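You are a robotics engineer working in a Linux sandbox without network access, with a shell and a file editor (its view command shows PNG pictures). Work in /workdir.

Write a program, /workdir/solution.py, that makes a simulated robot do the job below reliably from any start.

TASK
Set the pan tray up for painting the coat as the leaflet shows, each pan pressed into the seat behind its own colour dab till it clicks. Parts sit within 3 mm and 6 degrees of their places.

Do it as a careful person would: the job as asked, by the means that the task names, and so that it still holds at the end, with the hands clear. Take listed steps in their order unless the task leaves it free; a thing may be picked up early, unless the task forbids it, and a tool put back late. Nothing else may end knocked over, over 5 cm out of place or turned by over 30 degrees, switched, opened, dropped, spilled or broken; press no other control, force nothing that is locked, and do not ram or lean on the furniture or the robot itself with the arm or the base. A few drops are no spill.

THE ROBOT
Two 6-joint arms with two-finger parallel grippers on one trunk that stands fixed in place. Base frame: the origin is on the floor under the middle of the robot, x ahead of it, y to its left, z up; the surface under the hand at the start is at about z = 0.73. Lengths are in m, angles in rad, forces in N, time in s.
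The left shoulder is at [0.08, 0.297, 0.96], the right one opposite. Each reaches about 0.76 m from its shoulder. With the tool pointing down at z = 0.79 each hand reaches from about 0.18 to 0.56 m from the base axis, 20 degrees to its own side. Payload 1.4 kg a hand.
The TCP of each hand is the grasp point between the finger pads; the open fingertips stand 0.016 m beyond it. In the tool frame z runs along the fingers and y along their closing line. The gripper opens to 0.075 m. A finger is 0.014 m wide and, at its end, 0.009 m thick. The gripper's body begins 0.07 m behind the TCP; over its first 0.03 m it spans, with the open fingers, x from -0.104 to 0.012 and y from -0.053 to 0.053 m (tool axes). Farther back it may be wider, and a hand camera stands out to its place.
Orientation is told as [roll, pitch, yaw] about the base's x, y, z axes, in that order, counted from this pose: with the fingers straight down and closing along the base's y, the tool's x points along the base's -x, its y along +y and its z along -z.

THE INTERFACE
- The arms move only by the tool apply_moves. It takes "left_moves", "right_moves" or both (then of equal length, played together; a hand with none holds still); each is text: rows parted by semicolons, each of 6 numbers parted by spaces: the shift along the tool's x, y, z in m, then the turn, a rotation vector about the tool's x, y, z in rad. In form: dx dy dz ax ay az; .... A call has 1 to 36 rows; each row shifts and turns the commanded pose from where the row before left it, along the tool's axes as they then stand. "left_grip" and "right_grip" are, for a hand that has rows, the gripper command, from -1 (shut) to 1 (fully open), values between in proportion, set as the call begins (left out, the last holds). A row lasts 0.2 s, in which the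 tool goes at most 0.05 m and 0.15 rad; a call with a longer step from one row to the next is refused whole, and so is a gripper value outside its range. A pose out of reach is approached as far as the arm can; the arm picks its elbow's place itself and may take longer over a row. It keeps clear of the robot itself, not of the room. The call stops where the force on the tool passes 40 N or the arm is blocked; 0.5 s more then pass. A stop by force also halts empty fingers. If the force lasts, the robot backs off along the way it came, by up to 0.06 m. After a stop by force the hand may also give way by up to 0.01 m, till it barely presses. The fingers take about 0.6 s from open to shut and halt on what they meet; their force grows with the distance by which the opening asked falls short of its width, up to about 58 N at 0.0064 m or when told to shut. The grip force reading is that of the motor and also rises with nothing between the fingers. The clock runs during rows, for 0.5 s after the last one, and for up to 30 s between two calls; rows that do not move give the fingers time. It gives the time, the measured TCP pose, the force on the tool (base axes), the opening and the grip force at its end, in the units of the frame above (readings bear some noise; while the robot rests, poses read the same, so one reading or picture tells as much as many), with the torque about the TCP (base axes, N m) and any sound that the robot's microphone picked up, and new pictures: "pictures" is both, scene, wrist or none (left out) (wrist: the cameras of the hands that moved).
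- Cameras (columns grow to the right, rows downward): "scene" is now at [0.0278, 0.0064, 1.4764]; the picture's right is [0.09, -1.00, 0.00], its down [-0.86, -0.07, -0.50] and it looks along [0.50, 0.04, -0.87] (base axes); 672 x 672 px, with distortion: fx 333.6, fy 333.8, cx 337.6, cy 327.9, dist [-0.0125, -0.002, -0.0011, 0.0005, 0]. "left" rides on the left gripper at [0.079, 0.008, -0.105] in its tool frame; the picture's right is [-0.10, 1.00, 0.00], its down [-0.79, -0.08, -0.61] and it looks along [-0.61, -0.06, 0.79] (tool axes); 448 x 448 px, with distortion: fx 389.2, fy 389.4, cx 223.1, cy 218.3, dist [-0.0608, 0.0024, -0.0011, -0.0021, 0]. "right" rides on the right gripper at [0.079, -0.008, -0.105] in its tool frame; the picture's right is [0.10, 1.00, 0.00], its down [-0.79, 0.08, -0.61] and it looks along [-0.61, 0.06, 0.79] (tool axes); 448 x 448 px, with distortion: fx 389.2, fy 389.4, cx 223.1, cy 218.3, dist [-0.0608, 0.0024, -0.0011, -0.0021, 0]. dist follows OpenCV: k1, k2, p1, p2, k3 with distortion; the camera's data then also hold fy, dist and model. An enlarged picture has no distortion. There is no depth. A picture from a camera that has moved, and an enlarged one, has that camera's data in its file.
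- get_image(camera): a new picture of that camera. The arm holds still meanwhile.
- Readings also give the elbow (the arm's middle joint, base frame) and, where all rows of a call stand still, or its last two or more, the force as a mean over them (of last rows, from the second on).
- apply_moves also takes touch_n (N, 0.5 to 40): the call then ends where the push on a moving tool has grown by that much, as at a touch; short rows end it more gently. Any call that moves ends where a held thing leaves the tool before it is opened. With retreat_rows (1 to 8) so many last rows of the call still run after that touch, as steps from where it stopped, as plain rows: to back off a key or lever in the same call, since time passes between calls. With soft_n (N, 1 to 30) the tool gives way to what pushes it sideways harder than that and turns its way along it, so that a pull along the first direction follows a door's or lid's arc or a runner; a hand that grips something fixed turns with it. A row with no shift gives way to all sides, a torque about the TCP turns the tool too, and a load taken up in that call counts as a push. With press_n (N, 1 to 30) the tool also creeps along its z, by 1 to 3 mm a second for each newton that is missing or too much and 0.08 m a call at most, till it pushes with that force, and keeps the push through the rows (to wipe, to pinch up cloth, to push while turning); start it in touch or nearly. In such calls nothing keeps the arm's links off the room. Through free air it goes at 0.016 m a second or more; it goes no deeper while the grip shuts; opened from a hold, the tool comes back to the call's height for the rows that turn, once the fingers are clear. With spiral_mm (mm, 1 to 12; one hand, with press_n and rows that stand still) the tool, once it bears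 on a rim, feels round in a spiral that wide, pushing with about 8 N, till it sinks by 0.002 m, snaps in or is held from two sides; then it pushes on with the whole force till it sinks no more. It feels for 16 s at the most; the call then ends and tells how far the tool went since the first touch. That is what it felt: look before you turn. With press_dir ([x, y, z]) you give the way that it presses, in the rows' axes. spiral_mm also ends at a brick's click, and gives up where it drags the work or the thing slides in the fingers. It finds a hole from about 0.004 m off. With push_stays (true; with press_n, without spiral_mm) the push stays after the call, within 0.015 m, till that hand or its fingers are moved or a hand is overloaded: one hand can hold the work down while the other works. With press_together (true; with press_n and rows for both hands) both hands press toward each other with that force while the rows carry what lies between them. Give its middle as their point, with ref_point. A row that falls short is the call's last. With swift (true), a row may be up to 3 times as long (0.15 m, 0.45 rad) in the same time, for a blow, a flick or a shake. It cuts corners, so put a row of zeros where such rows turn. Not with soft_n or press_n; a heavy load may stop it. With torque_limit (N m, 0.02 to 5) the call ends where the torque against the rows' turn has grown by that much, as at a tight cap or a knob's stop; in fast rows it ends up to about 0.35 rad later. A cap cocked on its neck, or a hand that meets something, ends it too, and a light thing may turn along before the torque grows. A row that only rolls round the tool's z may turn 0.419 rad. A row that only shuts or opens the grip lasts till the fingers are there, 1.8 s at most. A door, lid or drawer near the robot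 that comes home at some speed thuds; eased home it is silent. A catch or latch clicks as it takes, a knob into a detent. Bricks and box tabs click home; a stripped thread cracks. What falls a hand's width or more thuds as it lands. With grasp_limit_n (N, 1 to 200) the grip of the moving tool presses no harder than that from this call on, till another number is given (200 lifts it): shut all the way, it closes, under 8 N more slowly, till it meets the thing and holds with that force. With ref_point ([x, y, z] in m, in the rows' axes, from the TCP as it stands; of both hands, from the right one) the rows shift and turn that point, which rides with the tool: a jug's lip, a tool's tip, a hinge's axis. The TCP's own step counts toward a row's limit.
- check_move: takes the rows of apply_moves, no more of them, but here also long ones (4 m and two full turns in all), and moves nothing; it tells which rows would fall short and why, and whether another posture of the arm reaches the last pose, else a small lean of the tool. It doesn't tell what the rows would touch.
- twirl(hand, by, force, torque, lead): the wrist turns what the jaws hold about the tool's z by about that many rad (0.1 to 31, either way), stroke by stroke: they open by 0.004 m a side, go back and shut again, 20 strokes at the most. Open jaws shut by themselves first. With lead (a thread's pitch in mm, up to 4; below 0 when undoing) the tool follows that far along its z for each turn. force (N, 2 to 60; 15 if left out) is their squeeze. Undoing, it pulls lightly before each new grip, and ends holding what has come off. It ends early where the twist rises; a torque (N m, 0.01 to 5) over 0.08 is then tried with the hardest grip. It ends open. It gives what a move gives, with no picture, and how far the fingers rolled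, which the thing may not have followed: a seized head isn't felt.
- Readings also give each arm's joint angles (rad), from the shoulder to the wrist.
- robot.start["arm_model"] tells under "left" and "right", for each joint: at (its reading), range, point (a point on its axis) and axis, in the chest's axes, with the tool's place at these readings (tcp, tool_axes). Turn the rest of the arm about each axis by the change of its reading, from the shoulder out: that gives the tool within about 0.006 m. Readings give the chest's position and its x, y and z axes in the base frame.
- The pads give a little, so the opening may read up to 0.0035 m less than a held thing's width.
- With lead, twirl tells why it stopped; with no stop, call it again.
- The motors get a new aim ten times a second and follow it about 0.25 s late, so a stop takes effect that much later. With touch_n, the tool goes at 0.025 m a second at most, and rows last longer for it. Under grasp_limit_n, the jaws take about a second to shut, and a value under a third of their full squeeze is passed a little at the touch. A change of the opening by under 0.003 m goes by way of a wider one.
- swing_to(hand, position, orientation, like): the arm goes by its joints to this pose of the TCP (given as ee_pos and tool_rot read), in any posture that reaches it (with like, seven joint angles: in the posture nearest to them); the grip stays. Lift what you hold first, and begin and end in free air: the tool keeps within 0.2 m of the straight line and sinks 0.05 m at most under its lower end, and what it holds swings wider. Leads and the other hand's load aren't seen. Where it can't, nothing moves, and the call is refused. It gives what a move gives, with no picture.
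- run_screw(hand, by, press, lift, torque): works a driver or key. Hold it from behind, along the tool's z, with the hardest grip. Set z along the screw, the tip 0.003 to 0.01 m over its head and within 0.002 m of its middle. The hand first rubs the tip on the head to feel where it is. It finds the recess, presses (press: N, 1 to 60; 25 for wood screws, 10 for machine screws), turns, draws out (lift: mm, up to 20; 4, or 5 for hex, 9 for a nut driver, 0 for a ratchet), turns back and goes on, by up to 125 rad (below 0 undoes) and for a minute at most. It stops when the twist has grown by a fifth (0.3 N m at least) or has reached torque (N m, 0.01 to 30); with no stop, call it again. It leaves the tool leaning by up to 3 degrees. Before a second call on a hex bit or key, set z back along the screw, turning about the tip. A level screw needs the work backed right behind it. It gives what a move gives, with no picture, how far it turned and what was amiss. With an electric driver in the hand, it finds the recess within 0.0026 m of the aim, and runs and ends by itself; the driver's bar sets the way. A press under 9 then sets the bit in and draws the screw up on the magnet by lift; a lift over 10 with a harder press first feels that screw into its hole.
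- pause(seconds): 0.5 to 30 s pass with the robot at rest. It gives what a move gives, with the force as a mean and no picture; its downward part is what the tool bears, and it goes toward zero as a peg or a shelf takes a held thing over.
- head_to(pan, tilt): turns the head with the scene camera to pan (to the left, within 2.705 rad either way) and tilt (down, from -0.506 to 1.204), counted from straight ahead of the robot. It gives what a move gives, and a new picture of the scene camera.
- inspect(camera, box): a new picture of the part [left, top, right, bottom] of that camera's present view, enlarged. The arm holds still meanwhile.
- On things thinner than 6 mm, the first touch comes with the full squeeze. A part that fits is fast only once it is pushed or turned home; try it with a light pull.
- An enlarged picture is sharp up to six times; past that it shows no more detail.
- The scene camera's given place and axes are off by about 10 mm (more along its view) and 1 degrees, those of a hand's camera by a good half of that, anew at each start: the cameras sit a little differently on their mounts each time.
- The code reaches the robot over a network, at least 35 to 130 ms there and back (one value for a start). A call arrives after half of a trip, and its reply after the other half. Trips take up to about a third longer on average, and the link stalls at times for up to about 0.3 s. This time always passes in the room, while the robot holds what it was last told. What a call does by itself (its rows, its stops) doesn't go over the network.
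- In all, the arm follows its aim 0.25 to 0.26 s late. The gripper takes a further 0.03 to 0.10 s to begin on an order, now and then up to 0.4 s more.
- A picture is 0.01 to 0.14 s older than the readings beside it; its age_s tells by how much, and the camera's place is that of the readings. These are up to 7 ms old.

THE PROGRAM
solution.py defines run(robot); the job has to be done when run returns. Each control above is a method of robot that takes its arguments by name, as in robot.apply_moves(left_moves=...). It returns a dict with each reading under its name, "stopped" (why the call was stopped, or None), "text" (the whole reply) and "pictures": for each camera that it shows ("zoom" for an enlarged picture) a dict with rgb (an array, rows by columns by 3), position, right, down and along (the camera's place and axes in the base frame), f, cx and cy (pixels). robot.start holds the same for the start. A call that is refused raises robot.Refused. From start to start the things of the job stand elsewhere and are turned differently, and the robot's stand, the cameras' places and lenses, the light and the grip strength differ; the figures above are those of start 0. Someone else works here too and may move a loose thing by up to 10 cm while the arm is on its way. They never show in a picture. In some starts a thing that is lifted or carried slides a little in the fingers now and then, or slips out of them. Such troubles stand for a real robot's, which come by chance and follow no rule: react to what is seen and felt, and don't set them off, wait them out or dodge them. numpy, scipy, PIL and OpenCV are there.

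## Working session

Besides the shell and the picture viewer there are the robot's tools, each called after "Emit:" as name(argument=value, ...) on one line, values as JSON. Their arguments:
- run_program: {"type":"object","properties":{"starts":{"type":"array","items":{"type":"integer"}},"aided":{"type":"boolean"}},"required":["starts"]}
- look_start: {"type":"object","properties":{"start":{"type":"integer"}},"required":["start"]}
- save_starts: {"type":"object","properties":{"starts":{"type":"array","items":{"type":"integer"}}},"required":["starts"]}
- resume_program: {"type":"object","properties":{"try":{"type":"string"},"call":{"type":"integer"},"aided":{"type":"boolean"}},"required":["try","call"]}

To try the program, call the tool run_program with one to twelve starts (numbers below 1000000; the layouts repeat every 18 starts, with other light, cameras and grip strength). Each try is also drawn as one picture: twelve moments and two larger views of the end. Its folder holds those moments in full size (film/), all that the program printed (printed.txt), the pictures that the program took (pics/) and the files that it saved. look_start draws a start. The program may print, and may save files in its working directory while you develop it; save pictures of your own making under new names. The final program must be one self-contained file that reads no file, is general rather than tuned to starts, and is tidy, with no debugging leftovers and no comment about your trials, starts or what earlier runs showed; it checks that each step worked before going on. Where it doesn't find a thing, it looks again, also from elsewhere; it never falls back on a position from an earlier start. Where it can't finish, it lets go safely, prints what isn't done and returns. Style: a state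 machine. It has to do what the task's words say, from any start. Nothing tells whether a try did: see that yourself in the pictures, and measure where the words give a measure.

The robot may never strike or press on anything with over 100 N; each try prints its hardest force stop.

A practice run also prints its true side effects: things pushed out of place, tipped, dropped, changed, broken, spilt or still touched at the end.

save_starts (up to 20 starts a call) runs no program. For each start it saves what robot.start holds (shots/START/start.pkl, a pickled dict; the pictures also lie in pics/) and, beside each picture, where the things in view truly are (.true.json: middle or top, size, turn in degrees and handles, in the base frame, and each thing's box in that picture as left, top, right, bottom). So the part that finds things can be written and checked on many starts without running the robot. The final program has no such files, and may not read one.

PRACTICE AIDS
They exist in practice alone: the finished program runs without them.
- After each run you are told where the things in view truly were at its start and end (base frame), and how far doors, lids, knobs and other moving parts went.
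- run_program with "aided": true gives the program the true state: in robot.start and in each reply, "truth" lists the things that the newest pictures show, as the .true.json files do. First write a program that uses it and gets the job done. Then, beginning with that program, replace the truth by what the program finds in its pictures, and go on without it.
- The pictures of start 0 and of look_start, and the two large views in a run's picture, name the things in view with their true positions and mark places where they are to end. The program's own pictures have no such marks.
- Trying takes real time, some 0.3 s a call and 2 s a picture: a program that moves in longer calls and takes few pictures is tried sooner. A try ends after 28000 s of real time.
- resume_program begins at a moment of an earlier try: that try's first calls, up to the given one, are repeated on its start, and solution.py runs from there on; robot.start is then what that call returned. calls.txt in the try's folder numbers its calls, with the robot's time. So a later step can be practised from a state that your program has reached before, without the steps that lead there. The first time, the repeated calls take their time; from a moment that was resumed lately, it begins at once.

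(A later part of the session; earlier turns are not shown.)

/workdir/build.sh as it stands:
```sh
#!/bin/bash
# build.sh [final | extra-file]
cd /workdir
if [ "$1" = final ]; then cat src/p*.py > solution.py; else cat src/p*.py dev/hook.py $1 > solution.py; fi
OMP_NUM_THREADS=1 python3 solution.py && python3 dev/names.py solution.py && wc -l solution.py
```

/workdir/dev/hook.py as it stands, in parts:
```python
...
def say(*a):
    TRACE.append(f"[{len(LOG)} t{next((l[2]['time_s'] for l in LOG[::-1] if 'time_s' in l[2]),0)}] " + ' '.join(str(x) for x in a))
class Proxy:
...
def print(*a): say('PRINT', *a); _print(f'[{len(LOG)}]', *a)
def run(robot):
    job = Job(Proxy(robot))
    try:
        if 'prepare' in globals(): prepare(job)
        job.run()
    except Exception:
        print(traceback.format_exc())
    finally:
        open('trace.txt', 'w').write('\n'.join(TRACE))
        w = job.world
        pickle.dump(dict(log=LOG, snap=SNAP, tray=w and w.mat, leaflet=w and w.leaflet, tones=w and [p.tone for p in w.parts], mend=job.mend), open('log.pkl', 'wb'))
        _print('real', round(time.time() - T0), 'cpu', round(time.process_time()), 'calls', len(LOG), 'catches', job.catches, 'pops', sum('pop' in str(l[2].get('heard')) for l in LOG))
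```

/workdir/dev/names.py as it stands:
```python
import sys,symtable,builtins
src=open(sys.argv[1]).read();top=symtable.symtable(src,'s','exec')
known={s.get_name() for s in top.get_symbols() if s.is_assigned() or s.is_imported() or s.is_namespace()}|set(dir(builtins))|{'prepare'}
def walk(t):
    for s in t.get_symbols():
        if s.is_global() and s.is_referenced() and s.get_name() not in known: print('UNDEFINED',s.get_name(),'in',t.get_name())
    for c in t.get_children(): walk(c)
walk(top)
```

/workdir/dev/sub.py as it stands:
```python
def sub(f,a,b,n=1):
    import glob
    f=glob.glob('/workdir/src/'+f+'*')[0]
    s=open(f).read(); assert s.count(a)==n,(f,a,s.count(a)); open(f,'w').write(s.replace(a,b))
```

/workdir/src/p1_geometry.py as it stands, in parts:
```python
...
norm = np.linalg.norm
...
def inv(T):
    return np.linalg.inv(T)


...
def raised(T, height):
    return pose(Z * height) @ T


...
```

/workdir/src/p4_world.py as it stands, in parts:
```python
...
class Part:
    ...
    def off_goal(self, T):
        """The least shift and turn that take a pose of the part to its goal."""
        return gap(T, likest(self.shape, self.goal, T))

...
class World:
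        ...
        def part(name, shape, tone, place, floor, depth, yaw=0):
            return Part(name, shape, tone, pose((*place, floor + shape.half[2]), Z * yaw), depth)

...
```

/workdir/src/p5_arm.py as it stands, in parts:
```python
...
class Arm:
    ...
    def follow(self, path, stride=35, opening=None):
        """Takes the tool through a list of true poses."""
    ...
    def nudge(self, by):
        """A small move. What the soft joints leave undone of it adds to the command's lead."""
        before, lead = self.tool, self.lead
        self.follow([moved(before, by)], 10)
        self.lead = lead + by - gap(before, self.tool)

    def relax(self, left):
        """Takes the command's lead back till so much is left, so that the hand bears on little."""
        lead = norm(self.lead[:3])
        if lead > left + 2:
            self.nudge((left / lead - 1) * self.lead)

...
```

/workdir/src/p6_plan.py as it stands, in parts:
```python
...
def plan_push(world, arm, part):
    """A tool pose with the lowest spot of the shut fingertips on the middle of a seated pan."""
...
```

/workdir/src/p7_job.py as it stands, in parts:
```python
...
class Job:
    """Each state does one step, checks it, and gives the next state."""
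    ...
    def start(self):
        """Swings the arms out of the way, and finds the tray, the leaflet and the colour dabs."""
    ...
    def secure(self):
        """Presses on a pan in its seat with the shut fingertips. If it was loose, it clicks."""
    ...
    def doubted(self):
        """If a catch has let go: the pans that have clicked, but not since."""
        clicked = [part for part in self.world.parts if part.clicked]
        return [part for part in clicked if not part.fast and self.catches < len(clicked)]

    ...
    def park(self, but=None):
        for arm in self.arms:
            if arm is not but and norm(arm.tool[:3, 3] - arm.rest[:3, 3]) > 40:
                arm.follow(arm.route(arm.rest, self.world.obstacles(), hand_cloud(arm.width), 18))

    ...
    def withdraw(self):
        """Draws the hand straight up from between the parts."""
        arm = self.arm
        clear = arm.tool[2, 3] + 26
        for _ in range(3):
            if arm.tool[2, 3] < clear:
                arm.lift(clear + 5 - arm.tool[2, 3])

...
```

Emit:
run_program(starts=[7])

```text
start 7: the program ran to its end; ended at 179 s after 112 calls; force stops 0; side effects: none; picture: runs/016_start7/film.png
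truly, at the start (base frame, m): steel dipper middle [0.498, -0.336, 0.749], turned -67.0 degrees; steel dipper middle [0.493, -0.221, 0.753], turned 47.0 degrees; mixing dish middle [0.399, -0.184, 0.747], turned 64.0 degrees; black brush rest middle [0.294, -0.34, 0.746], turned 141.0 degrees; blue sable brush middle [0.276, -0.222, 0.751], turned 180.0 degrees; yellow sable brush middle [0.336, -0.222, 0.751], turned 180.0 degrees; olive green pan middle [0.27, 0.335, 0.745], turned -90.0 degrees; ultramarine blue pan middle [0.263, 0.288, 0.745], turned 127.0 degrees; lemon yellow pan middle [0.27, 0.219, 0.745], turned -90.0 degrees; crimson red pan middle [0.345, 0.335, 0.745], turned -90.0 degrees; chestnut orange pan middle [0.345, 0.277, 0.745], turned -90.0 degrees; rose pink pan middle [0.345, 0.219, 0.745], turned -90.0 degrees; white pan middle [0.42, 0.335, 0.745], turned -90.0 degrees; black pan middle [0.42, 0.277, 0.745], turned -90.0 degrees; violet pan middle [0.42, 0.219, 0.745], turned -90.0 degrees; umber brown pan middle [0.5, 0.353, 0.745], turned 51.0 degrees
truly, at the end (base frame, m): steel dipper middle [0.498, -0.337, 0.749], turned -67.0 degrees; steel dipper middle [0.493, -0.221, 0.753], turned 47.0 degrees; mixing dish middle [0.399, -0.184, 0.747], turned 64.0 degrees; black brush rest middle [0.294, -0.341, 0.746], turned 140.0 degrees; blue sable brush middle [0.276, -0.222, 0.751], turned 180.0 degrees; yellow sable brush middle [0.336, -0.222, 0.751], turned 180.0 degrees; olive green pan middle [0.27, 0.335, 0.745], turned -90.0 degrees; ultramarine blue pan middle [0.263, 0.288, 0.745], turned 127.0 degrees; lemon yellow pan middle [0.468, 0.101, 0.756], turned -90.0 degrees; crimson red pan middle [0.345, 0.335, 0.745],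 turned -90.0 degrees; chestnut orange pan middle [0.468, 0.064, 0.756], turned -90.0 degrees; rose pink pan middle [0.345, 0.219, 0.745], turned -90.0 degrees; white pan middle [0.468, 0.138, 0.756], turned -90.0 degrees; black pan middle [0.42, 0.277, 0.745], turned -90.0 degrees; violet pan middle [0.42, 0.219, 0.745], turned -90.0 degrees; umber brown pan middle [0.5, 0.353, 0.745], turned 51.0 degrees
[112] Not done: pan 4 of the back row is not in its place.
[112] Not done: pan 5 of the back row is not in its place.
[112] Not done: pan 1 of the front row is not in its place.
[112] Not done: pan 2 of the front row is not in its place.
[112] Not done: pan 3 of the front row is not in its place.
[112] Not done: pan 4 of the front row is not in its place.
[112] Not done: pan 5 of the front row is not in its place.
[112] Not done: back dipper is not in its place.
[112] Not done: front dipper is not in its place.
[112] Not done: mixing dish is not in its place.
[112] Not done: brush rest is not in its place.
[112] Not done: blue brush is not in its place.
[112] Not done: yellow brush is not in its place.
real 225 cpu 74 calls 112 catches 3 pops 0
```

```bash
cd /workdir; cut -c1-170 runs/016_start7/trace.txt | grep -v "Not done"
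```

```text
[5 t6.5] start tray [388.59  30.27] missing [] doubted []
[5 t6.5]   choose
[7 t43.0]   bearing 0.94 d [-9.5 -8.  -2.4 -0.5  1.8 -0.7] 
[7 t43.0]   mount [ 0.91 -7.36  5.46]
[7 t43.0]   choose
[10 t56.2]   bearing 0.96 d [-8.1  5.2 -1.6  2.4 -0.2  0.3] 
[10 t56.2]   mount [ 1.91 -2.22 -1.92]
[10 t56.2] == pan 1 of the back row at [408. 334. 745.] tilt 0: left c2.8 w24/38 lean 0,0 slack 49,34 
[12 t62.7]   spot 1.00 d [-3.9 -8.6  2.4 -0.5  1.5 -0. ] err [-8.  -8.6 -0.3  1.8  1.4  0.3]
[14 t64.6]   spot 1.00 d [-0.6 -0.9  0.5 -0.1  0.2 -0. ] err [-8.1 -9.3  0.   1.8  1.5  0.3]
[19 t69.3]   feel 0.97 w 22.5 grip-plan [ 0.  -0.4  0.3 -0.2 -0.2 -0.2]
[21 t72.5]   feel 0.98 w 22.5 grip-plan [ 0.6 -0.4  1.3 -0.2 -0.5 -0.2]
[21 t72.5]   bearing 0.92 d [-0.5  1.3  1.   0.1 -0.   0.1] off [ 1.7  1.  20.5 -0.2 -1.2  0.1]
[24 t75.1]   feel 0.97 w 22.5 grip-plan [ 0.3 -0.4  1.7 -0.2 -0.5 -0.2]
[24 t75.1]   bearing 0.93 d [-0.8  0.3 -0.7  0.2  0.2 -0.1] off [-1.   1.2  6.3  0.3  0.3 -0. ]
[31 t83.3]   MOVE {} F [-0.3, -0.3, -1.1] w 0.0225  heard: snap
[31 t83.3]   sink 7 miss [-0.4  0.1 -0.5] lead [ 0.9 -2.  -6.5] Fz -1.1
[31 t83.3]   pressed: clicked True offers 0
[32 t84.3]   pull 0 [ 1.  -2.1 -4.9] [-1.7, 1.1, 1.5] 774.6
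[33 t85.3]   pull 1 [ 1.1 -2.1 -3.5] [-2.7, 1.1, 1.4] 774.7
[34 t86.3]   pull 2 [ 1.2 -2.  -2.1] [-0.9, 0.5, -0.8] 774.8
[35 t87.2]   pull 3 [ 1.3 -2.1 -0.7] [-0.9, 1.5, -0.2] 774.9
[36 t88.2]   pull 4 [ 1.3 -2.1  0.7] [-2.5, 0.5, -0.5] 775.0
[37 t89.2]   pull 5 [ 1.4 -2.2  2.1] [-1.7, 0.6, -1.1] 775.1
[38 t90.2]   pull 6 [ 1.6 -2.   3.5] [-1.1, 0.7, -1.4] 775.2
[39 t91.2]   pull 7 [ 1.7 -2.   5. ] [-3.0, 0.6, -1.9] 775.2
[40 t92.2]   pull 8 [ 2.  -2.   6.4] [-4.0, 1.1, -3.2] 775.3
[41 t93.1]   pull 9 [ 2.  -2.2  7.7] [-2.1, 1.2, -3.0] 775.5
[45 t96.3]   bearing 0.94 d [-0.  -1.4 -0.4 -0.2 -0.1 -0.1] 
[45 t96.3]   check 0.98 off [-0.6 -0.3 -1.2 -1.9  1.4 -0.1] home True
[45 t96.3] == pan 2 of the back row at [258. 218. 745.] tilt 0: left c3.4 w34/48 lean 0,0 slack 28,35 
[47 t101.1]   spot 1.00 d [ 2.   2.7  0.5  1.1 -0.1 -0. ] err [-6.9 -5.9 -1.1  3.2  0.6  0.3]
[50 t104.2]   spot 0.98 d [ 0.2 -0.1  0.3  0.2 -0.1  0. ] err [-7.  -6.6 -0.9  3.4  0.5  0.3]
[56 t110.4]   feel 0.99 w 32.5 grip-plan [ 0.4 -0.3  0.   0.1  0.  -0.6]
[58 t115.0]   feel 0.91 w 32.5 grip-plan [ 0.3 -0.3  0.1  0.1  0.2 -0.6]
[58 t115.0]   bearing 0.87 d [ 1.5  3.4 -0.9 -0.1  0.1 -0.1] off [ 3.3  3.4 19.6 -0.4 -0.3  0.1]
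[61 t119.3]   feel 0.92 w 32.5 grip-plan [ 0.3 -0.3  0.1  0.1  0.1 -0.6]
[61 t119.3]   bearing 0.88 d [ 0.4  1.   0.2  0.  -0.1  0.1] off [ 0.2  1.5  8.8 -0.1  0.2  0.2]
[69 t128.9]   MOVE {} F [0.4, 0.4, 2.4] w 0.0325  heard: snap
[69 t128.9]   sink 8 miss [ 0.6 -0.2 -1. ] lead [-1.6 -0.3 -6.6] Fz 2.4
[69 t128.9]   pressed: clicked True offers 0
[73 t132.9]   bearing 0.88 d [-0.5 -1.  -0.7  0.1  0.  -0.1] 
[73 t132.9]   check 0.99 off [ 0.2  0.3 -0.8 -1.   0.2  0. ] home True
[73 t132.9] == pan 3 of the back row at [333. 276. 745.] tilt 0: left c3.4 w34/48 lean 0,0 slack 40,30 
[75 t137.2]   spot 1.00 d [-2.8 -2.9 -0.2 -0.2  0.3 -0. ] err [-9.2 -8.7 -1.   3.   0.8  0.3]
[78 t140.2]   spot 1.00 d [ 1.  -0.4  0.6  0.1 -0.   0. ] err [-8.2 -9.3 -0.4  3.1  0.8  0.3]
[83 t145.1]   feel 0.95 w 32.8 grip-plan [-0.1 -0.3  0.6 -0.2  0.1 -0.1]
[85 t149.0]   feel 0.91 w 32.8 grip-plan [-0.2 -0.3  0.7 -0.2  0.1 -0.1]
[85 t149.0]   bearing 0.90 d [ 0.   1.1 -0.1  0.1 -0.1  0.1] off [ 3.5 -0.4 23.  -0.9 -0.3  0.2]
[87 t150.8]   feel 0.95 w 32.8 grip-plan [-0.3 -0.3  0.9 -0.2  0.1 -0.1]
[87 t150.8]   bearing 0.90 d [-0.1  0.4 -1.4 -0.1  0.1  0. ] off [ 0.5  0.6  7.3  0.2 -0.   0.1]
[95 t159.1]   MOVE {} F [-2.7, 1.8, -1.7] w 0.0328  heard: snap
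[95 t159.1]   sink 8 miss [-0.3  0.4 -2.9] lead [ 0.  -2.  -4.7] Fz -1.7
[95 t159.1]   pressed: clicked True offers 0
[96 t160.1]   pull 0 [ 0.  -2.  -3.3] [-2.9, 2.2, 0.9] 773.2
[97 t161.0]   pull 1 [ 0.2 -1.7 -1.9] [-1.5, 1.6, 0.6] 773.3
[98 t162.0]   pull 2 [ 0.5 -1.5 -0.2] [-5.2, 3.7, 1.0] 773.1
[99 t163.0]   pull 3 [ 0.1 -1.8  0.8] [1.2, 0.1, 0.1] 773.6
[100 t164.0]   pull 4 [ 0.3 -1.7  2.3] [0.1, -0.2, -1.2] 773.6
[101 t164.9]   pull 5 [ 0.4 -1.7  3.7] [-0.7, 1.4, -0.4] 773.7
[102 t165.9]   pull 6 [ 0.3 -1.9  5. ] [-0.1, 0.2, -0.8] 773.9
[103 t166.9]   pull 7 [ 0.9 -2.6  6.6] [-6.8, 4.7, -1.6] 773.8
[104 t167.9]   pull 8 [ 0.5 -2.   8.1] [-1.4, 1.8, -2.5] 773.8
[105 t168.9]   pull 9 [ 0.7 -2.2  9.4] [-1.1, 1.6, -3.0] 774.0
[109 t172.2]   bearing 0.91 d [ 0.5 -0.2  0.8  0.2 -0.1  0. ] 
[109 t172.2]   check 0.99 off [ 0.1  0.  -0.9 -0.9  0.1 -0.1] home True
[109 t172.2]   choose
[112 t179.2] survey tray [388.59  30.27] missing [] doubted []
[112 t179.2]   choose
[112 t179.2]   finish
```

```bash
cd /workdir; python3 - <<'EOF'
s=open('dev/hook.py').read()
s=s.replace("""    job = Job(Proxy(robot))
""","""    proxy = Proxy(robot)
    if robot.start['time_s'] > 0:
        pics = {n: robot.get_image(camera=n)['pictures'][n] for n in ('left', 'right')}
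        proxy.start = dict(robot.pause(seconds=0.5)); proxy.start['pictures'] = pics
    job = Job(proxy)
""")
open('dev/hook.py','w').write(s)
EOF
cat > dev/x3.py <<'EOF'
def prepare(job):
    f=Job.choose
    done=[]
    def g(j):
        if not done and all(a.fixes for a in j.arms):
            done.append(1)
            for i,p in enumerate(j.world.parts):
                if i>5: p.tries=99
                else:
                    p.home=p.clicked=True;p.T=p.goal
            for p in j.world.parts[:6]:
                p.post=(j.arms[0],raised(plan_push(j.world,j.arms[0],p),22))
            j.catches=0
        return f(j)
    Job.choose=g
EOF
./build.sh dev/x3.py
```

```text
1872 solution.py
```

Emit:
resume_program(try="015_start0", call=531)

```text
start 0: the program ran to its end; ended at 945 s after 99 calls; force stops 0; side effects: none; picture: runs/017_start0/film.png
truly, at the start (base frame, m): steel dipper middle [0.466, -0.22, 0.753], turned 25.0 degrees; mixing dish middle [0.535, -0.164, 0.747], turned -10.0 degrees; black brush rest middle [0.279, -0.041, 0.75], turned -45.0 degrees; blue sable brush middle [0.326, -0.222, 0.751], turned -180.0 degrees; yellow sable brush middle [0.386, -0.222, 0.751], turned -180.0 degrees; olive green pan middle [0.32, 0.335, 0.745], turned -90.0 degrees; ultramarine blue pan middle [0.32, 0.277, 0.745], turned -90.0 degrees; lemon yellow pan middle [0.32, 0.219, 0.745], turned -90.0 degrees; crimson red pan middle [0.395, 0.335, 0.745], turned -90.0 degrees; chestnut orange pan middle [0.395, 0.277, 0.745], turned -90.0 degrees; rose pink pan middle [0.395, 0.219, 0.745], turned -90.0 degrees; white pan middle [0.47, 0.335, 0.745], turned -90.0 degrees; black pan middle [0.47, 0.277, 0.745], turned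 -90.0 degrees; violet pan middle [0.463, 0.201, 0.745], turned -112.0 degrees; umber brown pan middle [0.545, 0.335, 0.745], turned -90.0 degrees; pan tray middle [0.45, 0.03, 0.755], turned -90.0 degrees
truly, at the end (base frame, m): steel dipper middle [0.706, -0.298, 0.745], turned -108.0 degrees; steel dipper middle [0.466, -0.22, 0.753], turned 25.0 degrees; mixing dish middle [0.535, -0.164, 0.747], turned -10.0 degrees; black brush rest middle [0.279, -0.041, 0.75], turned -45.0 degrees; blue sable brush middle [0.326, -0.222, 0.751], turned -180.0 degrees; yellow sable brush middle [0.386, -0.222, 0.751], turned -180.0 degrees; olive green pan middle [0.32, 0.335, 0.745], turned -90.0 degrees; ultramarine blue pan middle [0.32, 0.277, 0.745], turned -90.0 degrees; lemon yellow pan middle [0.518, 0.101, 0.756], turned -90.0 degrees; crimson red pan middle [0.518, 0.027, 0.756], turned -90.0 degrees; chestnut orange pan middle [0.518, 0.064, 0.756], turned -90.0 degrees; rose pink pan middle [0.518, -0.01, 0.756], turned -90.0 degrees; white pan middle [0.518, 0.138, 0.756], turned 91.0 degrees; black pan middle [0.47, 0.277, 0.745], turned -90.0 degrees; violet pan middle [0.454, 0.138, 0.756], turned -90.0 degrees; umber brown pan middle [0.545, 0.335, 0.745], turned -90.0 degrees
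[96] Not done: pan 2 of the front row is not in its place.
[96] Not done: pan 3 of the front row is not in its place.
[96] Not done: pan 4 of the front row is not in its place.
[96] Not done: pan 5 of the front row is not in its place.
[96] Not done: back dipper is not in its place.
[96] Not done: front dipper is not in its place.
[96] Not done: mixing dish is not in its place.
[96] Not done: brush rest is not in its place.
[96] Not done: blue brush is not in its place.
[96] Not done: yellow brush is not in its place.
[96] Not done: a pan has popped out of its catch.
real 736 cpu 78 calls 96 catches 5 pops 0
```

```bash
cd /workdir; cut -c1-170 runs/017_start0/trace.txt | grep -v "Not done"
```

```text
[5 t767.7] start tray [457.73  31.94] missing ['pan 2 of the back row', 'pan 1 of the front row'] doubted []
[5 t767.7]   choose
[7 t804.8]   bearing 0.86 d [ 8.2 -4.3 -1.9  0.8  2.7 -1.8] 
[7 t804.8]   mount [ 6.33 -4.97 -2.07]
[7 t804.8]   choose
[10 t819.3]   bearing 0.88 d [ 6.6 -1.2 -1.5 -1.1 -1.2  1.8] 
[10 t819.3]   mount [-0.82  2.06  1.35]
[10 t819.3]   choose
[11 t826.3]   revisit
[12 t826.3]   bearing 0.86 d [ 0.  -0.3  0.3  0.1  0.1 -0. ] 
[12 t826.3]   check 0.93 off [-0.   0.  -1.   4.9  0.3 -0.4] home False
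[14 t830.1]   bearing 0.91 d [ 0.1  0.6 -0.1  0.   0.2  0.2] 
[28 t845.6]   sink 12 miss [ 0.1  0.3 -2.4] lead [ -1.7   0.3 -23.6] Fz 10.6
[31 t849.9]   secure pan 1 of the front row catches 0 clicked 6
[31 t849.9]   choose
[32 t854.8]   revisit
[33 t854.8]   bearing 0.96 d [ 0.3  0.2 -0.2 -0.6  0.1 -0.4] 
[33 t854.8]   check 0.98 off [-0.4 -0.4  0.2 -0.  -1.3  0.1] home False
[35 t857.2]   bearing 0.95 d [ 0.6 -0.2  0.   0.  -0.1  0. ] 
[41 t864.3]   MOVE {} F [-0.9, -0.2, 0.5] w 0.0041  heard: snap
[41 t864.3]   sink 4 miss [ 1.9 -0.5 -1.2] lead [-1.4  0.2 -1.5] Fz 0.5
[43 t867.4]   secure pan 5 of the back row catches 1 clicked 6
[43 t867.4]   choose
[44 t869.5]   revisit
[45 t869.5]   bearing 0.98 d [-1.2  0.6 -0.5  0.1 -0.1 -0.1] 
[45 t869.5]   check 0.97 off [ 0.5  0.1 -0.2  0.2 -1.6  0.2] home False
[47 t872.5]   bearing 0.98 d [ 1.   1.   0.8  0.  -0.2  0.3] 
[50 t877.0]   MOVE {} F [2.9, -1.7, -0.9] w 0.0037  heard: snap
[50 t877.0]   sink 2 miss [ 0.1 -0.3  0. ] lead [1.2 0.3 3.5] Fz -0.9
[52 t879.8]   secure pan 4 of the back row catches 2 clicked 6
[52 t879.8]   choose
[53 t881.9]   revisit
[54 t881.9]   bearing 0.99 d [-1.4 -1.1  0.2  0.   0.2 -0.2] 
[54 t881.9]   check 0.96 off [ 0.1  0.1  0.2 -0.1 -1.4 -0. ] home False
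[56 t885.0]   bearing 0.99 d [-0.1 -1.   0.3 -0.   0.  -0.2] 
[66 t896.2]   MOVE {} F [-2.0, -0.5, 1.5] w 0.0045  heard: snap
[66 t896.2]   sink 7 miss [ 0.9 -0.6 -0.9] lead [ -3.4   4.4 -11.3] Fz 1.5
[69 t900.1]   secure pan 3 of the back row catches 3 clicked 6
[69 t900.1]   choose
[70 t905.1]   revisit
[71 t905.1]   bearing 0.88 d [-1.1  0.5  0.2  0.2 -0.1 -0.3] 
[71 t905.1]   check 0.98 off [-0.   0.3 -1.1 -1.2  0.  -0.2] home False
[73 t909.8]   bearing 0.88 d [ 0.2  0.1 -0.4  0.1  0.3 -0.1] 
[81 t920.4]   MOVE {} F [2.1, -1.1, 2.4] w 0.0043  heard: snap
[81 t920.4]   sink 6 miss [ 0.8 -0.4 -1.2] lead [-0.9 -0.4 -3.2] Fz 2.4
[83 t923.5]   secure pan 2 of the back row catches 4 clicked 6
[83 t923.5]   choose
[84 t928.0]   revisit
[85 t928.0]   bearing 0.96 d [-0.5 -0.2 -0.3 -0.  -0.2  0. ] 
[85 t928.0]   check 0.98 off [ 0.4 -1.6  0.5  0.5 -4.3  0.5] home False
[87 t931.0]   bearing 0.96 d [ 0.1 -0.4  1.   0.1  0.1  0. ] 
[91 t935.9]   MOVE {} F [2.8, -1.2, 0.9] w 0.0039  heard: snap
[91 t935.9]   sink 2 miss [-0.1  0.3  0.2] lead [-0.4 -0.8 -0.8] Fz 0.9
[93 t938.6]   secure pan 1 of the back row catches 5 clicked 6
[93 t938.6]   choose
[96 t944.4] survey tray [457.73  31.94] missing [] doubted []
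[96 t944.4]   choose
[96 t944.4]   finish
```

```bash
cd /workdir; head -5 runs/017_start0/calls.txt | cut -c1-200; cat > dev/x2.py <<'EOF'
def prepare(job):
    f=Job.choose
    extra={}
    def g(j):
        for i,p in enumerate(j.world.parts):
            if i not in (0,1,2): p.tries=99
        if j.part and j.part.home and extra.setdefault(j.part.name,0)<2:
            extra[j.part.name]+=1; say('extra poke'); return j.secure
        return f(j)
    Job.choose=g
    r=Job.release
    def h(j):
        i=j.world.parts.index(j.part)
        if j.part.fast and i in (1,):
            for k in range(25):
                if not j.part.fast: break
                j.arm.nudge(np.array([0,0,2.5,0,0,0.]))
                say('  pull',k,j.arm.lead[:3].round(1),j.arm.reply[j.arm.name+'_contact_force'],j.arm.read[2,3].round(1))
            if not j.part.fast:
                j.arm.follow([raised(j.leg.end@inv(j.grip),2)],10)
        return r(j)
    Job.release=h
EOF
./build.sh dev/x2.py
```

```text
1 2.3 s apply_moves
2 5.8 s apply_moves
3 6.9 s head_to
4 7.7 s inspect
5 7.9 s inspect
1879 solution.py
```

Emit:
run_program(starts=[7])

```text
start 7: the program ran to its end; ended at 288 s after 212 calls; force stops 0; side effects: none; picture: runs/018_start7/film.png
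truly, at the start (base frame, m): steel dipper middle [0.498, -0.336, 0.749], turned -67.0 degrees; steel dipper middle [0.493, -0.221, 0.753], turned 47.0 degrees; mixing dish middle [0.399, -0.184, 0.747], turned 64.0 degrees; black brush rest middle [0.294, -0.34, 0.746], turned 141.0 degrees; blue sable brush middle [0.276, -0.222, 0.751], turned 180.0 degrees; yellow sable brush middle [0.336, -0.222, 0.751], turned 180.0 degrees; olive green pan middle [0.27, 0.335, 0.745], turned -90.0 degrees; ultramarine blue pan middle [0.263, 0.288, 0.745], turned 127.0 degrees; lemon yellow pan middle [0.27, 0.219, 0.745], turned -90.0 degrees; crimson red pan middle [0.345, 0.335, 0.745], turned -90.0 degrees; chestnut orange pan middle [0.345, 0.277, 0.745], turned -90.0 degrees; rose pink pan middle [0.345, 0.219, 0.745], turned -90.0 degrees; white pan middle [0.42, 0.335, 0.745], turned -90.0 degrees; black pan middle [0.42, 0.277, 0.745], turned -90.0 degrees; violet pan middle [0.42, 0.219, 0.745], turned -90.0 degrees; umber brown pan middle [0.5, 0.353, 0.745], turned 51.0 degrees
truly, at the end (base frame, m): steel dipper middle [0.498, -0.337, 0.749], turned -67.0 degrees; steel dipper middle [0.493, -0.221, 0.753], turned 47.0 degrees; mixing dish middle [0.399, -0.184, 0.747], turned 64.0 degrees; black brush rest middle [0.294, -0.341, 0.746], turned 140.0 degrees; blue sable brush middle [0.276, -0.222, 0.751], turned 180.0 degrees; yellow sable brush middle [0.336, -0.222, 0.751], turned 180.0 degrees; olive green pan middle [0.27, 0.335, 0.745], turned -90.0 degrees; ultramarine blue pan middle [0.263, 0.288, 0.745], turned 127.0 degrees; lemon yellow pan middle [0.468, 0.101, 0.756], turned -90.0 degrees; crimson red pan middle [0.345, 0.335, 0.745],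 turned -90.0 degrees; chestnut orange pan middle [0.468, 0.064, 0.756], turned -90.0 degrees; rose pink pan middle [0.345, 0.219, 0.745], turned -90.0 degrees; white pan middle [0.468, 0.138, 0.756], turned -90.0 degrees; black pan middle [0.42, 0.277, 0.745], turned -90.0 degrees; violet pan middle [0.42, 0.219, 0.745], turned -90.0 degrees; umber brown pan middle [0.5, 0.353, 0.745], turned 51.0 degrees
[212] Not done: pan 4 of the back row is not in its place.
[212] Not done: pan 5 of the back row is not in its place.
[212] Not done: pan 1 of the front row is not in its place.
[212] Not done: pan 2 of the front row is not in its place.
[212] Not done: pan 3 of the front row is not in its place.
[212] Not done: pan 4 of the front row is not in its place.
[212] Not done: pan 5 of the front row is not in its place.
[212] Not done: back dipper is not in its place.
[212] Not done: front dipper is not in its place.
[212] Not done: mixing dish is not in its place.
[212] Not done: brush rest is not in its place.
[212] Not done: blue brush is not in its place.
[212] Not done: yellow brush is not in its place.
real 266 cpu 71 calls 212 catches 3 pops 1
```

```bash
cd /workdir; cut -c1-170 runs/018_start7/trace.txt | grep -v "Not done\|spot\|feel\|bearing"
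```

```text
[5 t6.5] start tray [388.62  30.16] missing [] doubted []
[5 t6.5]   choose
[7 t42.9]   mount [ 0.9  -7.36  5.45]
[7 t42.9]   choose
[10 t56.2]   mount [ 1.91 -2.23 -1.89]
[10 t56.2] == pan 1 of the back row at [408. 334. 745.] tilt 0: left c2.8 w24/38 lean 0,0 slack 50,34 
[30 t81.8]   MOVE {} F [-1.8, 1.0, 2.0] w 0.0228  heard: snap
[30 t81.8]   sink 7 miss [ 0.  -0.5 -0.8] lead [ 0.5 -0.2 -4.4] Fz 2.0
[30 t81.8]   pressed: clicked True offers 0
[33 t84.5]   check 0.91 off [-0.2 -0.  -0.5  0.8 -1.5  0.6] home True
[33 t84.5] extra poke
[48 t103.4]   sink 11 miss [ 1.   0.7 -2.2] lead [ -5.5   0.1 -24.5] Fz 7.4
[50 t106.6]   secure pan 1 of the back row catches 1 clicked 1
[50 t106.6] extra poke
[66 t122.4]   sink 12 miss [ 0.7 -0.3 -2.4] lead [ -2.    4.7 -23.1] Fz 9.8
[69 t126.3]   secure pan 1 of the back row catches 1 clicked 1
[69 t126.3] == pan 2 of the back row at [258. 218. 745.] tilt 0: left c3.4 w34/48 lean 0,0 slack 28,35 
[90 t153.2]   MOVE {} F [1.7, 0.7, -2.2] w 0.0329  heard: snap
[90 t153.2]   sink 7 miss [ 0.8  0.4 -0.9] lead [-2.4 -0.2 -3.4] Fz -2.2
[90 t153.2]   pressed: clicked True offers 0
[91 t154.1]   pull 0 [-2.4 -0.2 -0.9] [0.4, 0.2, 0.7] 772.5
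[92 t155.1]   pull 1 [-2.1 -0.3  1.5] [-1.0, 0.9, -1.2] 772.6
[93 t156.1]   pull 2 [-1.9 -1.6  3.5] [2.9, -0.9, -2.7] 773.1
[94 t157.1]   MOVE {} F [-2.4, -0.2, -0.6] w 0.0329  heard: pop
[94 t157.1]   pull 3 [-1.4 -0.2  4.8] [-2.4, -0.2, -0.6] 774.3
[98 t160.8]   check 0.99 off [ 0.4  0.3  0.5 -0.9  0.2 -0.1] home False
[108 t171.4]   MOVE {} F [-2.7, 1.2, 2.2] w 0.0027  heard: snap
[108 t171.4]   sink 6 miss [ 1.5  0.4 -0.8] lead [-1.5  1.  -5.5] Fz 2.2
[110 t174.1]   secure pan 2 of the back row catches 2 clicked 2
[110 t174.1] extra poke
[126 t189.8]   sink 12 miss [-0.1  0.  -2.1] lead [  0.2   0.9 -23.7] Fz 9.8
[128 t192.7]   secure pan 2 of the back row catches 2 clicked 2
[128 t192.7] extra poke
[144 t208.4]   sink 12 miss [ 1.2 -0.6 -1.8] lead [ -9.1   4.3 -24. ] Fz 8.9
[146 t211.6]   secure pan 2 of the back row catches 2 clicked 2
[146 t211.6] == pan 3 of the back row at [333. 276. 745.] tilt 0: left c3.4 w34/48 lean 0,0 slack 40,30 
[167 t236.5]   MOVE {} F [6.3, -3.1, 1.0] w 0.0328  heard: snap
[167 t236.5]   sink 6 miss [ 0.6 -0.9 -0.7] lead [-1.4  0.5 -3.2] Fz 1.0
[167 t236.5]   pressed: clicked True offers 0
[170 t239.4]   check 1.00 off [ 0.1 -0.  -1.  -1.1  0.3 -0.1] home True
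[170 t239.4] extra poke
[186 t255.4]   sink 12 miss [ 0.3 -0.  -2.9] lead [ -3.1   1.  -24. ] Fz 8.2
[188 t258.6]   secure pan 3 of the back row catches 3 clicked 3
[188 t258.6] extra poke
[206 t277.2]   sink 15 miss [ 0.5 -0.3 -2.5] lead [ -2.    3.2 -24.4] Fz 9.1
[209 t281.4]   secure pan 3 of the back row catches 3 clicked 3
[209 t281.4]   choose
[212 t288.1] survey tray [388.62  30.16] missing [] doubted []
[212 t288.1]   choose
[212 t288.1]   finish
```

```bash
cd /workdir/dev; python3 - <<'EOF'
from sub import sub
sub('p4','''        self.tries = self.relays = 0
''','''        self.crooked = 0                    # how far it looked turned from its goal
        self.tries = self.relays = 0
''')
sub('p7','''        seen, part.post = known and support > 0.55, (arm, arm.tool)
''','''        seen, part.post = known and support > 0.55, (arm, arm.tool)
        part.crooked = norm(part.off_goal(T)[3:])
''')
sub('p7','''        part.home = part.fast = part.clicked
        arm.relax(4)
        self.withdraw()
        part.tries += 1
        if not part.clicked:
            print(f"{part.name}: it does not click")
            part.post = None
        return self.choose
''','''        part.home = part.fast = part.clicked = part.fast or part.clicked and part.crooked < 3
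        part.tries += 1
        if self.catches < sum(pan.clicked for pan in self.world.parts) and not self.doubted():
            part = max((pan for pan in self.world.parts if pan.clicked), key=lambda pan: pan.crooked)
            part.home = part.fast = part.clicked = False
        if not part.clicked:
            print(f"{part.name}: it does not click, and is to be set in anew")
            part.post = None
        arm.relax(4)
        self.withdraw()
        return self.choose
''')
EOF
cat > x4.py <<'EOF'
def prepare(job):
    f=Job.finish
    def g(j):
        before=j.catches
        for p in j.world.parts[:10] if j.world else []:
            if p.clicked and p.post:
                try:
                    j.part=p;j.arm=j.arms[[a.name for a in j.arms].index(p.post[0].name)];j.park(but=j.arm)
                    c=j.catches;p.crooked=0;say('audit',p.name);j.secure()
                    if j.catches!=c: print('AUDIT',p.name,j.catches-c)
                except Trouble as t: print('audit trouble',p.name,t)
        return f(j)
    Job.finish=g
EOF
cd ..; ./build.sh dev/x4.py
```

```text
1875 solution.py
```

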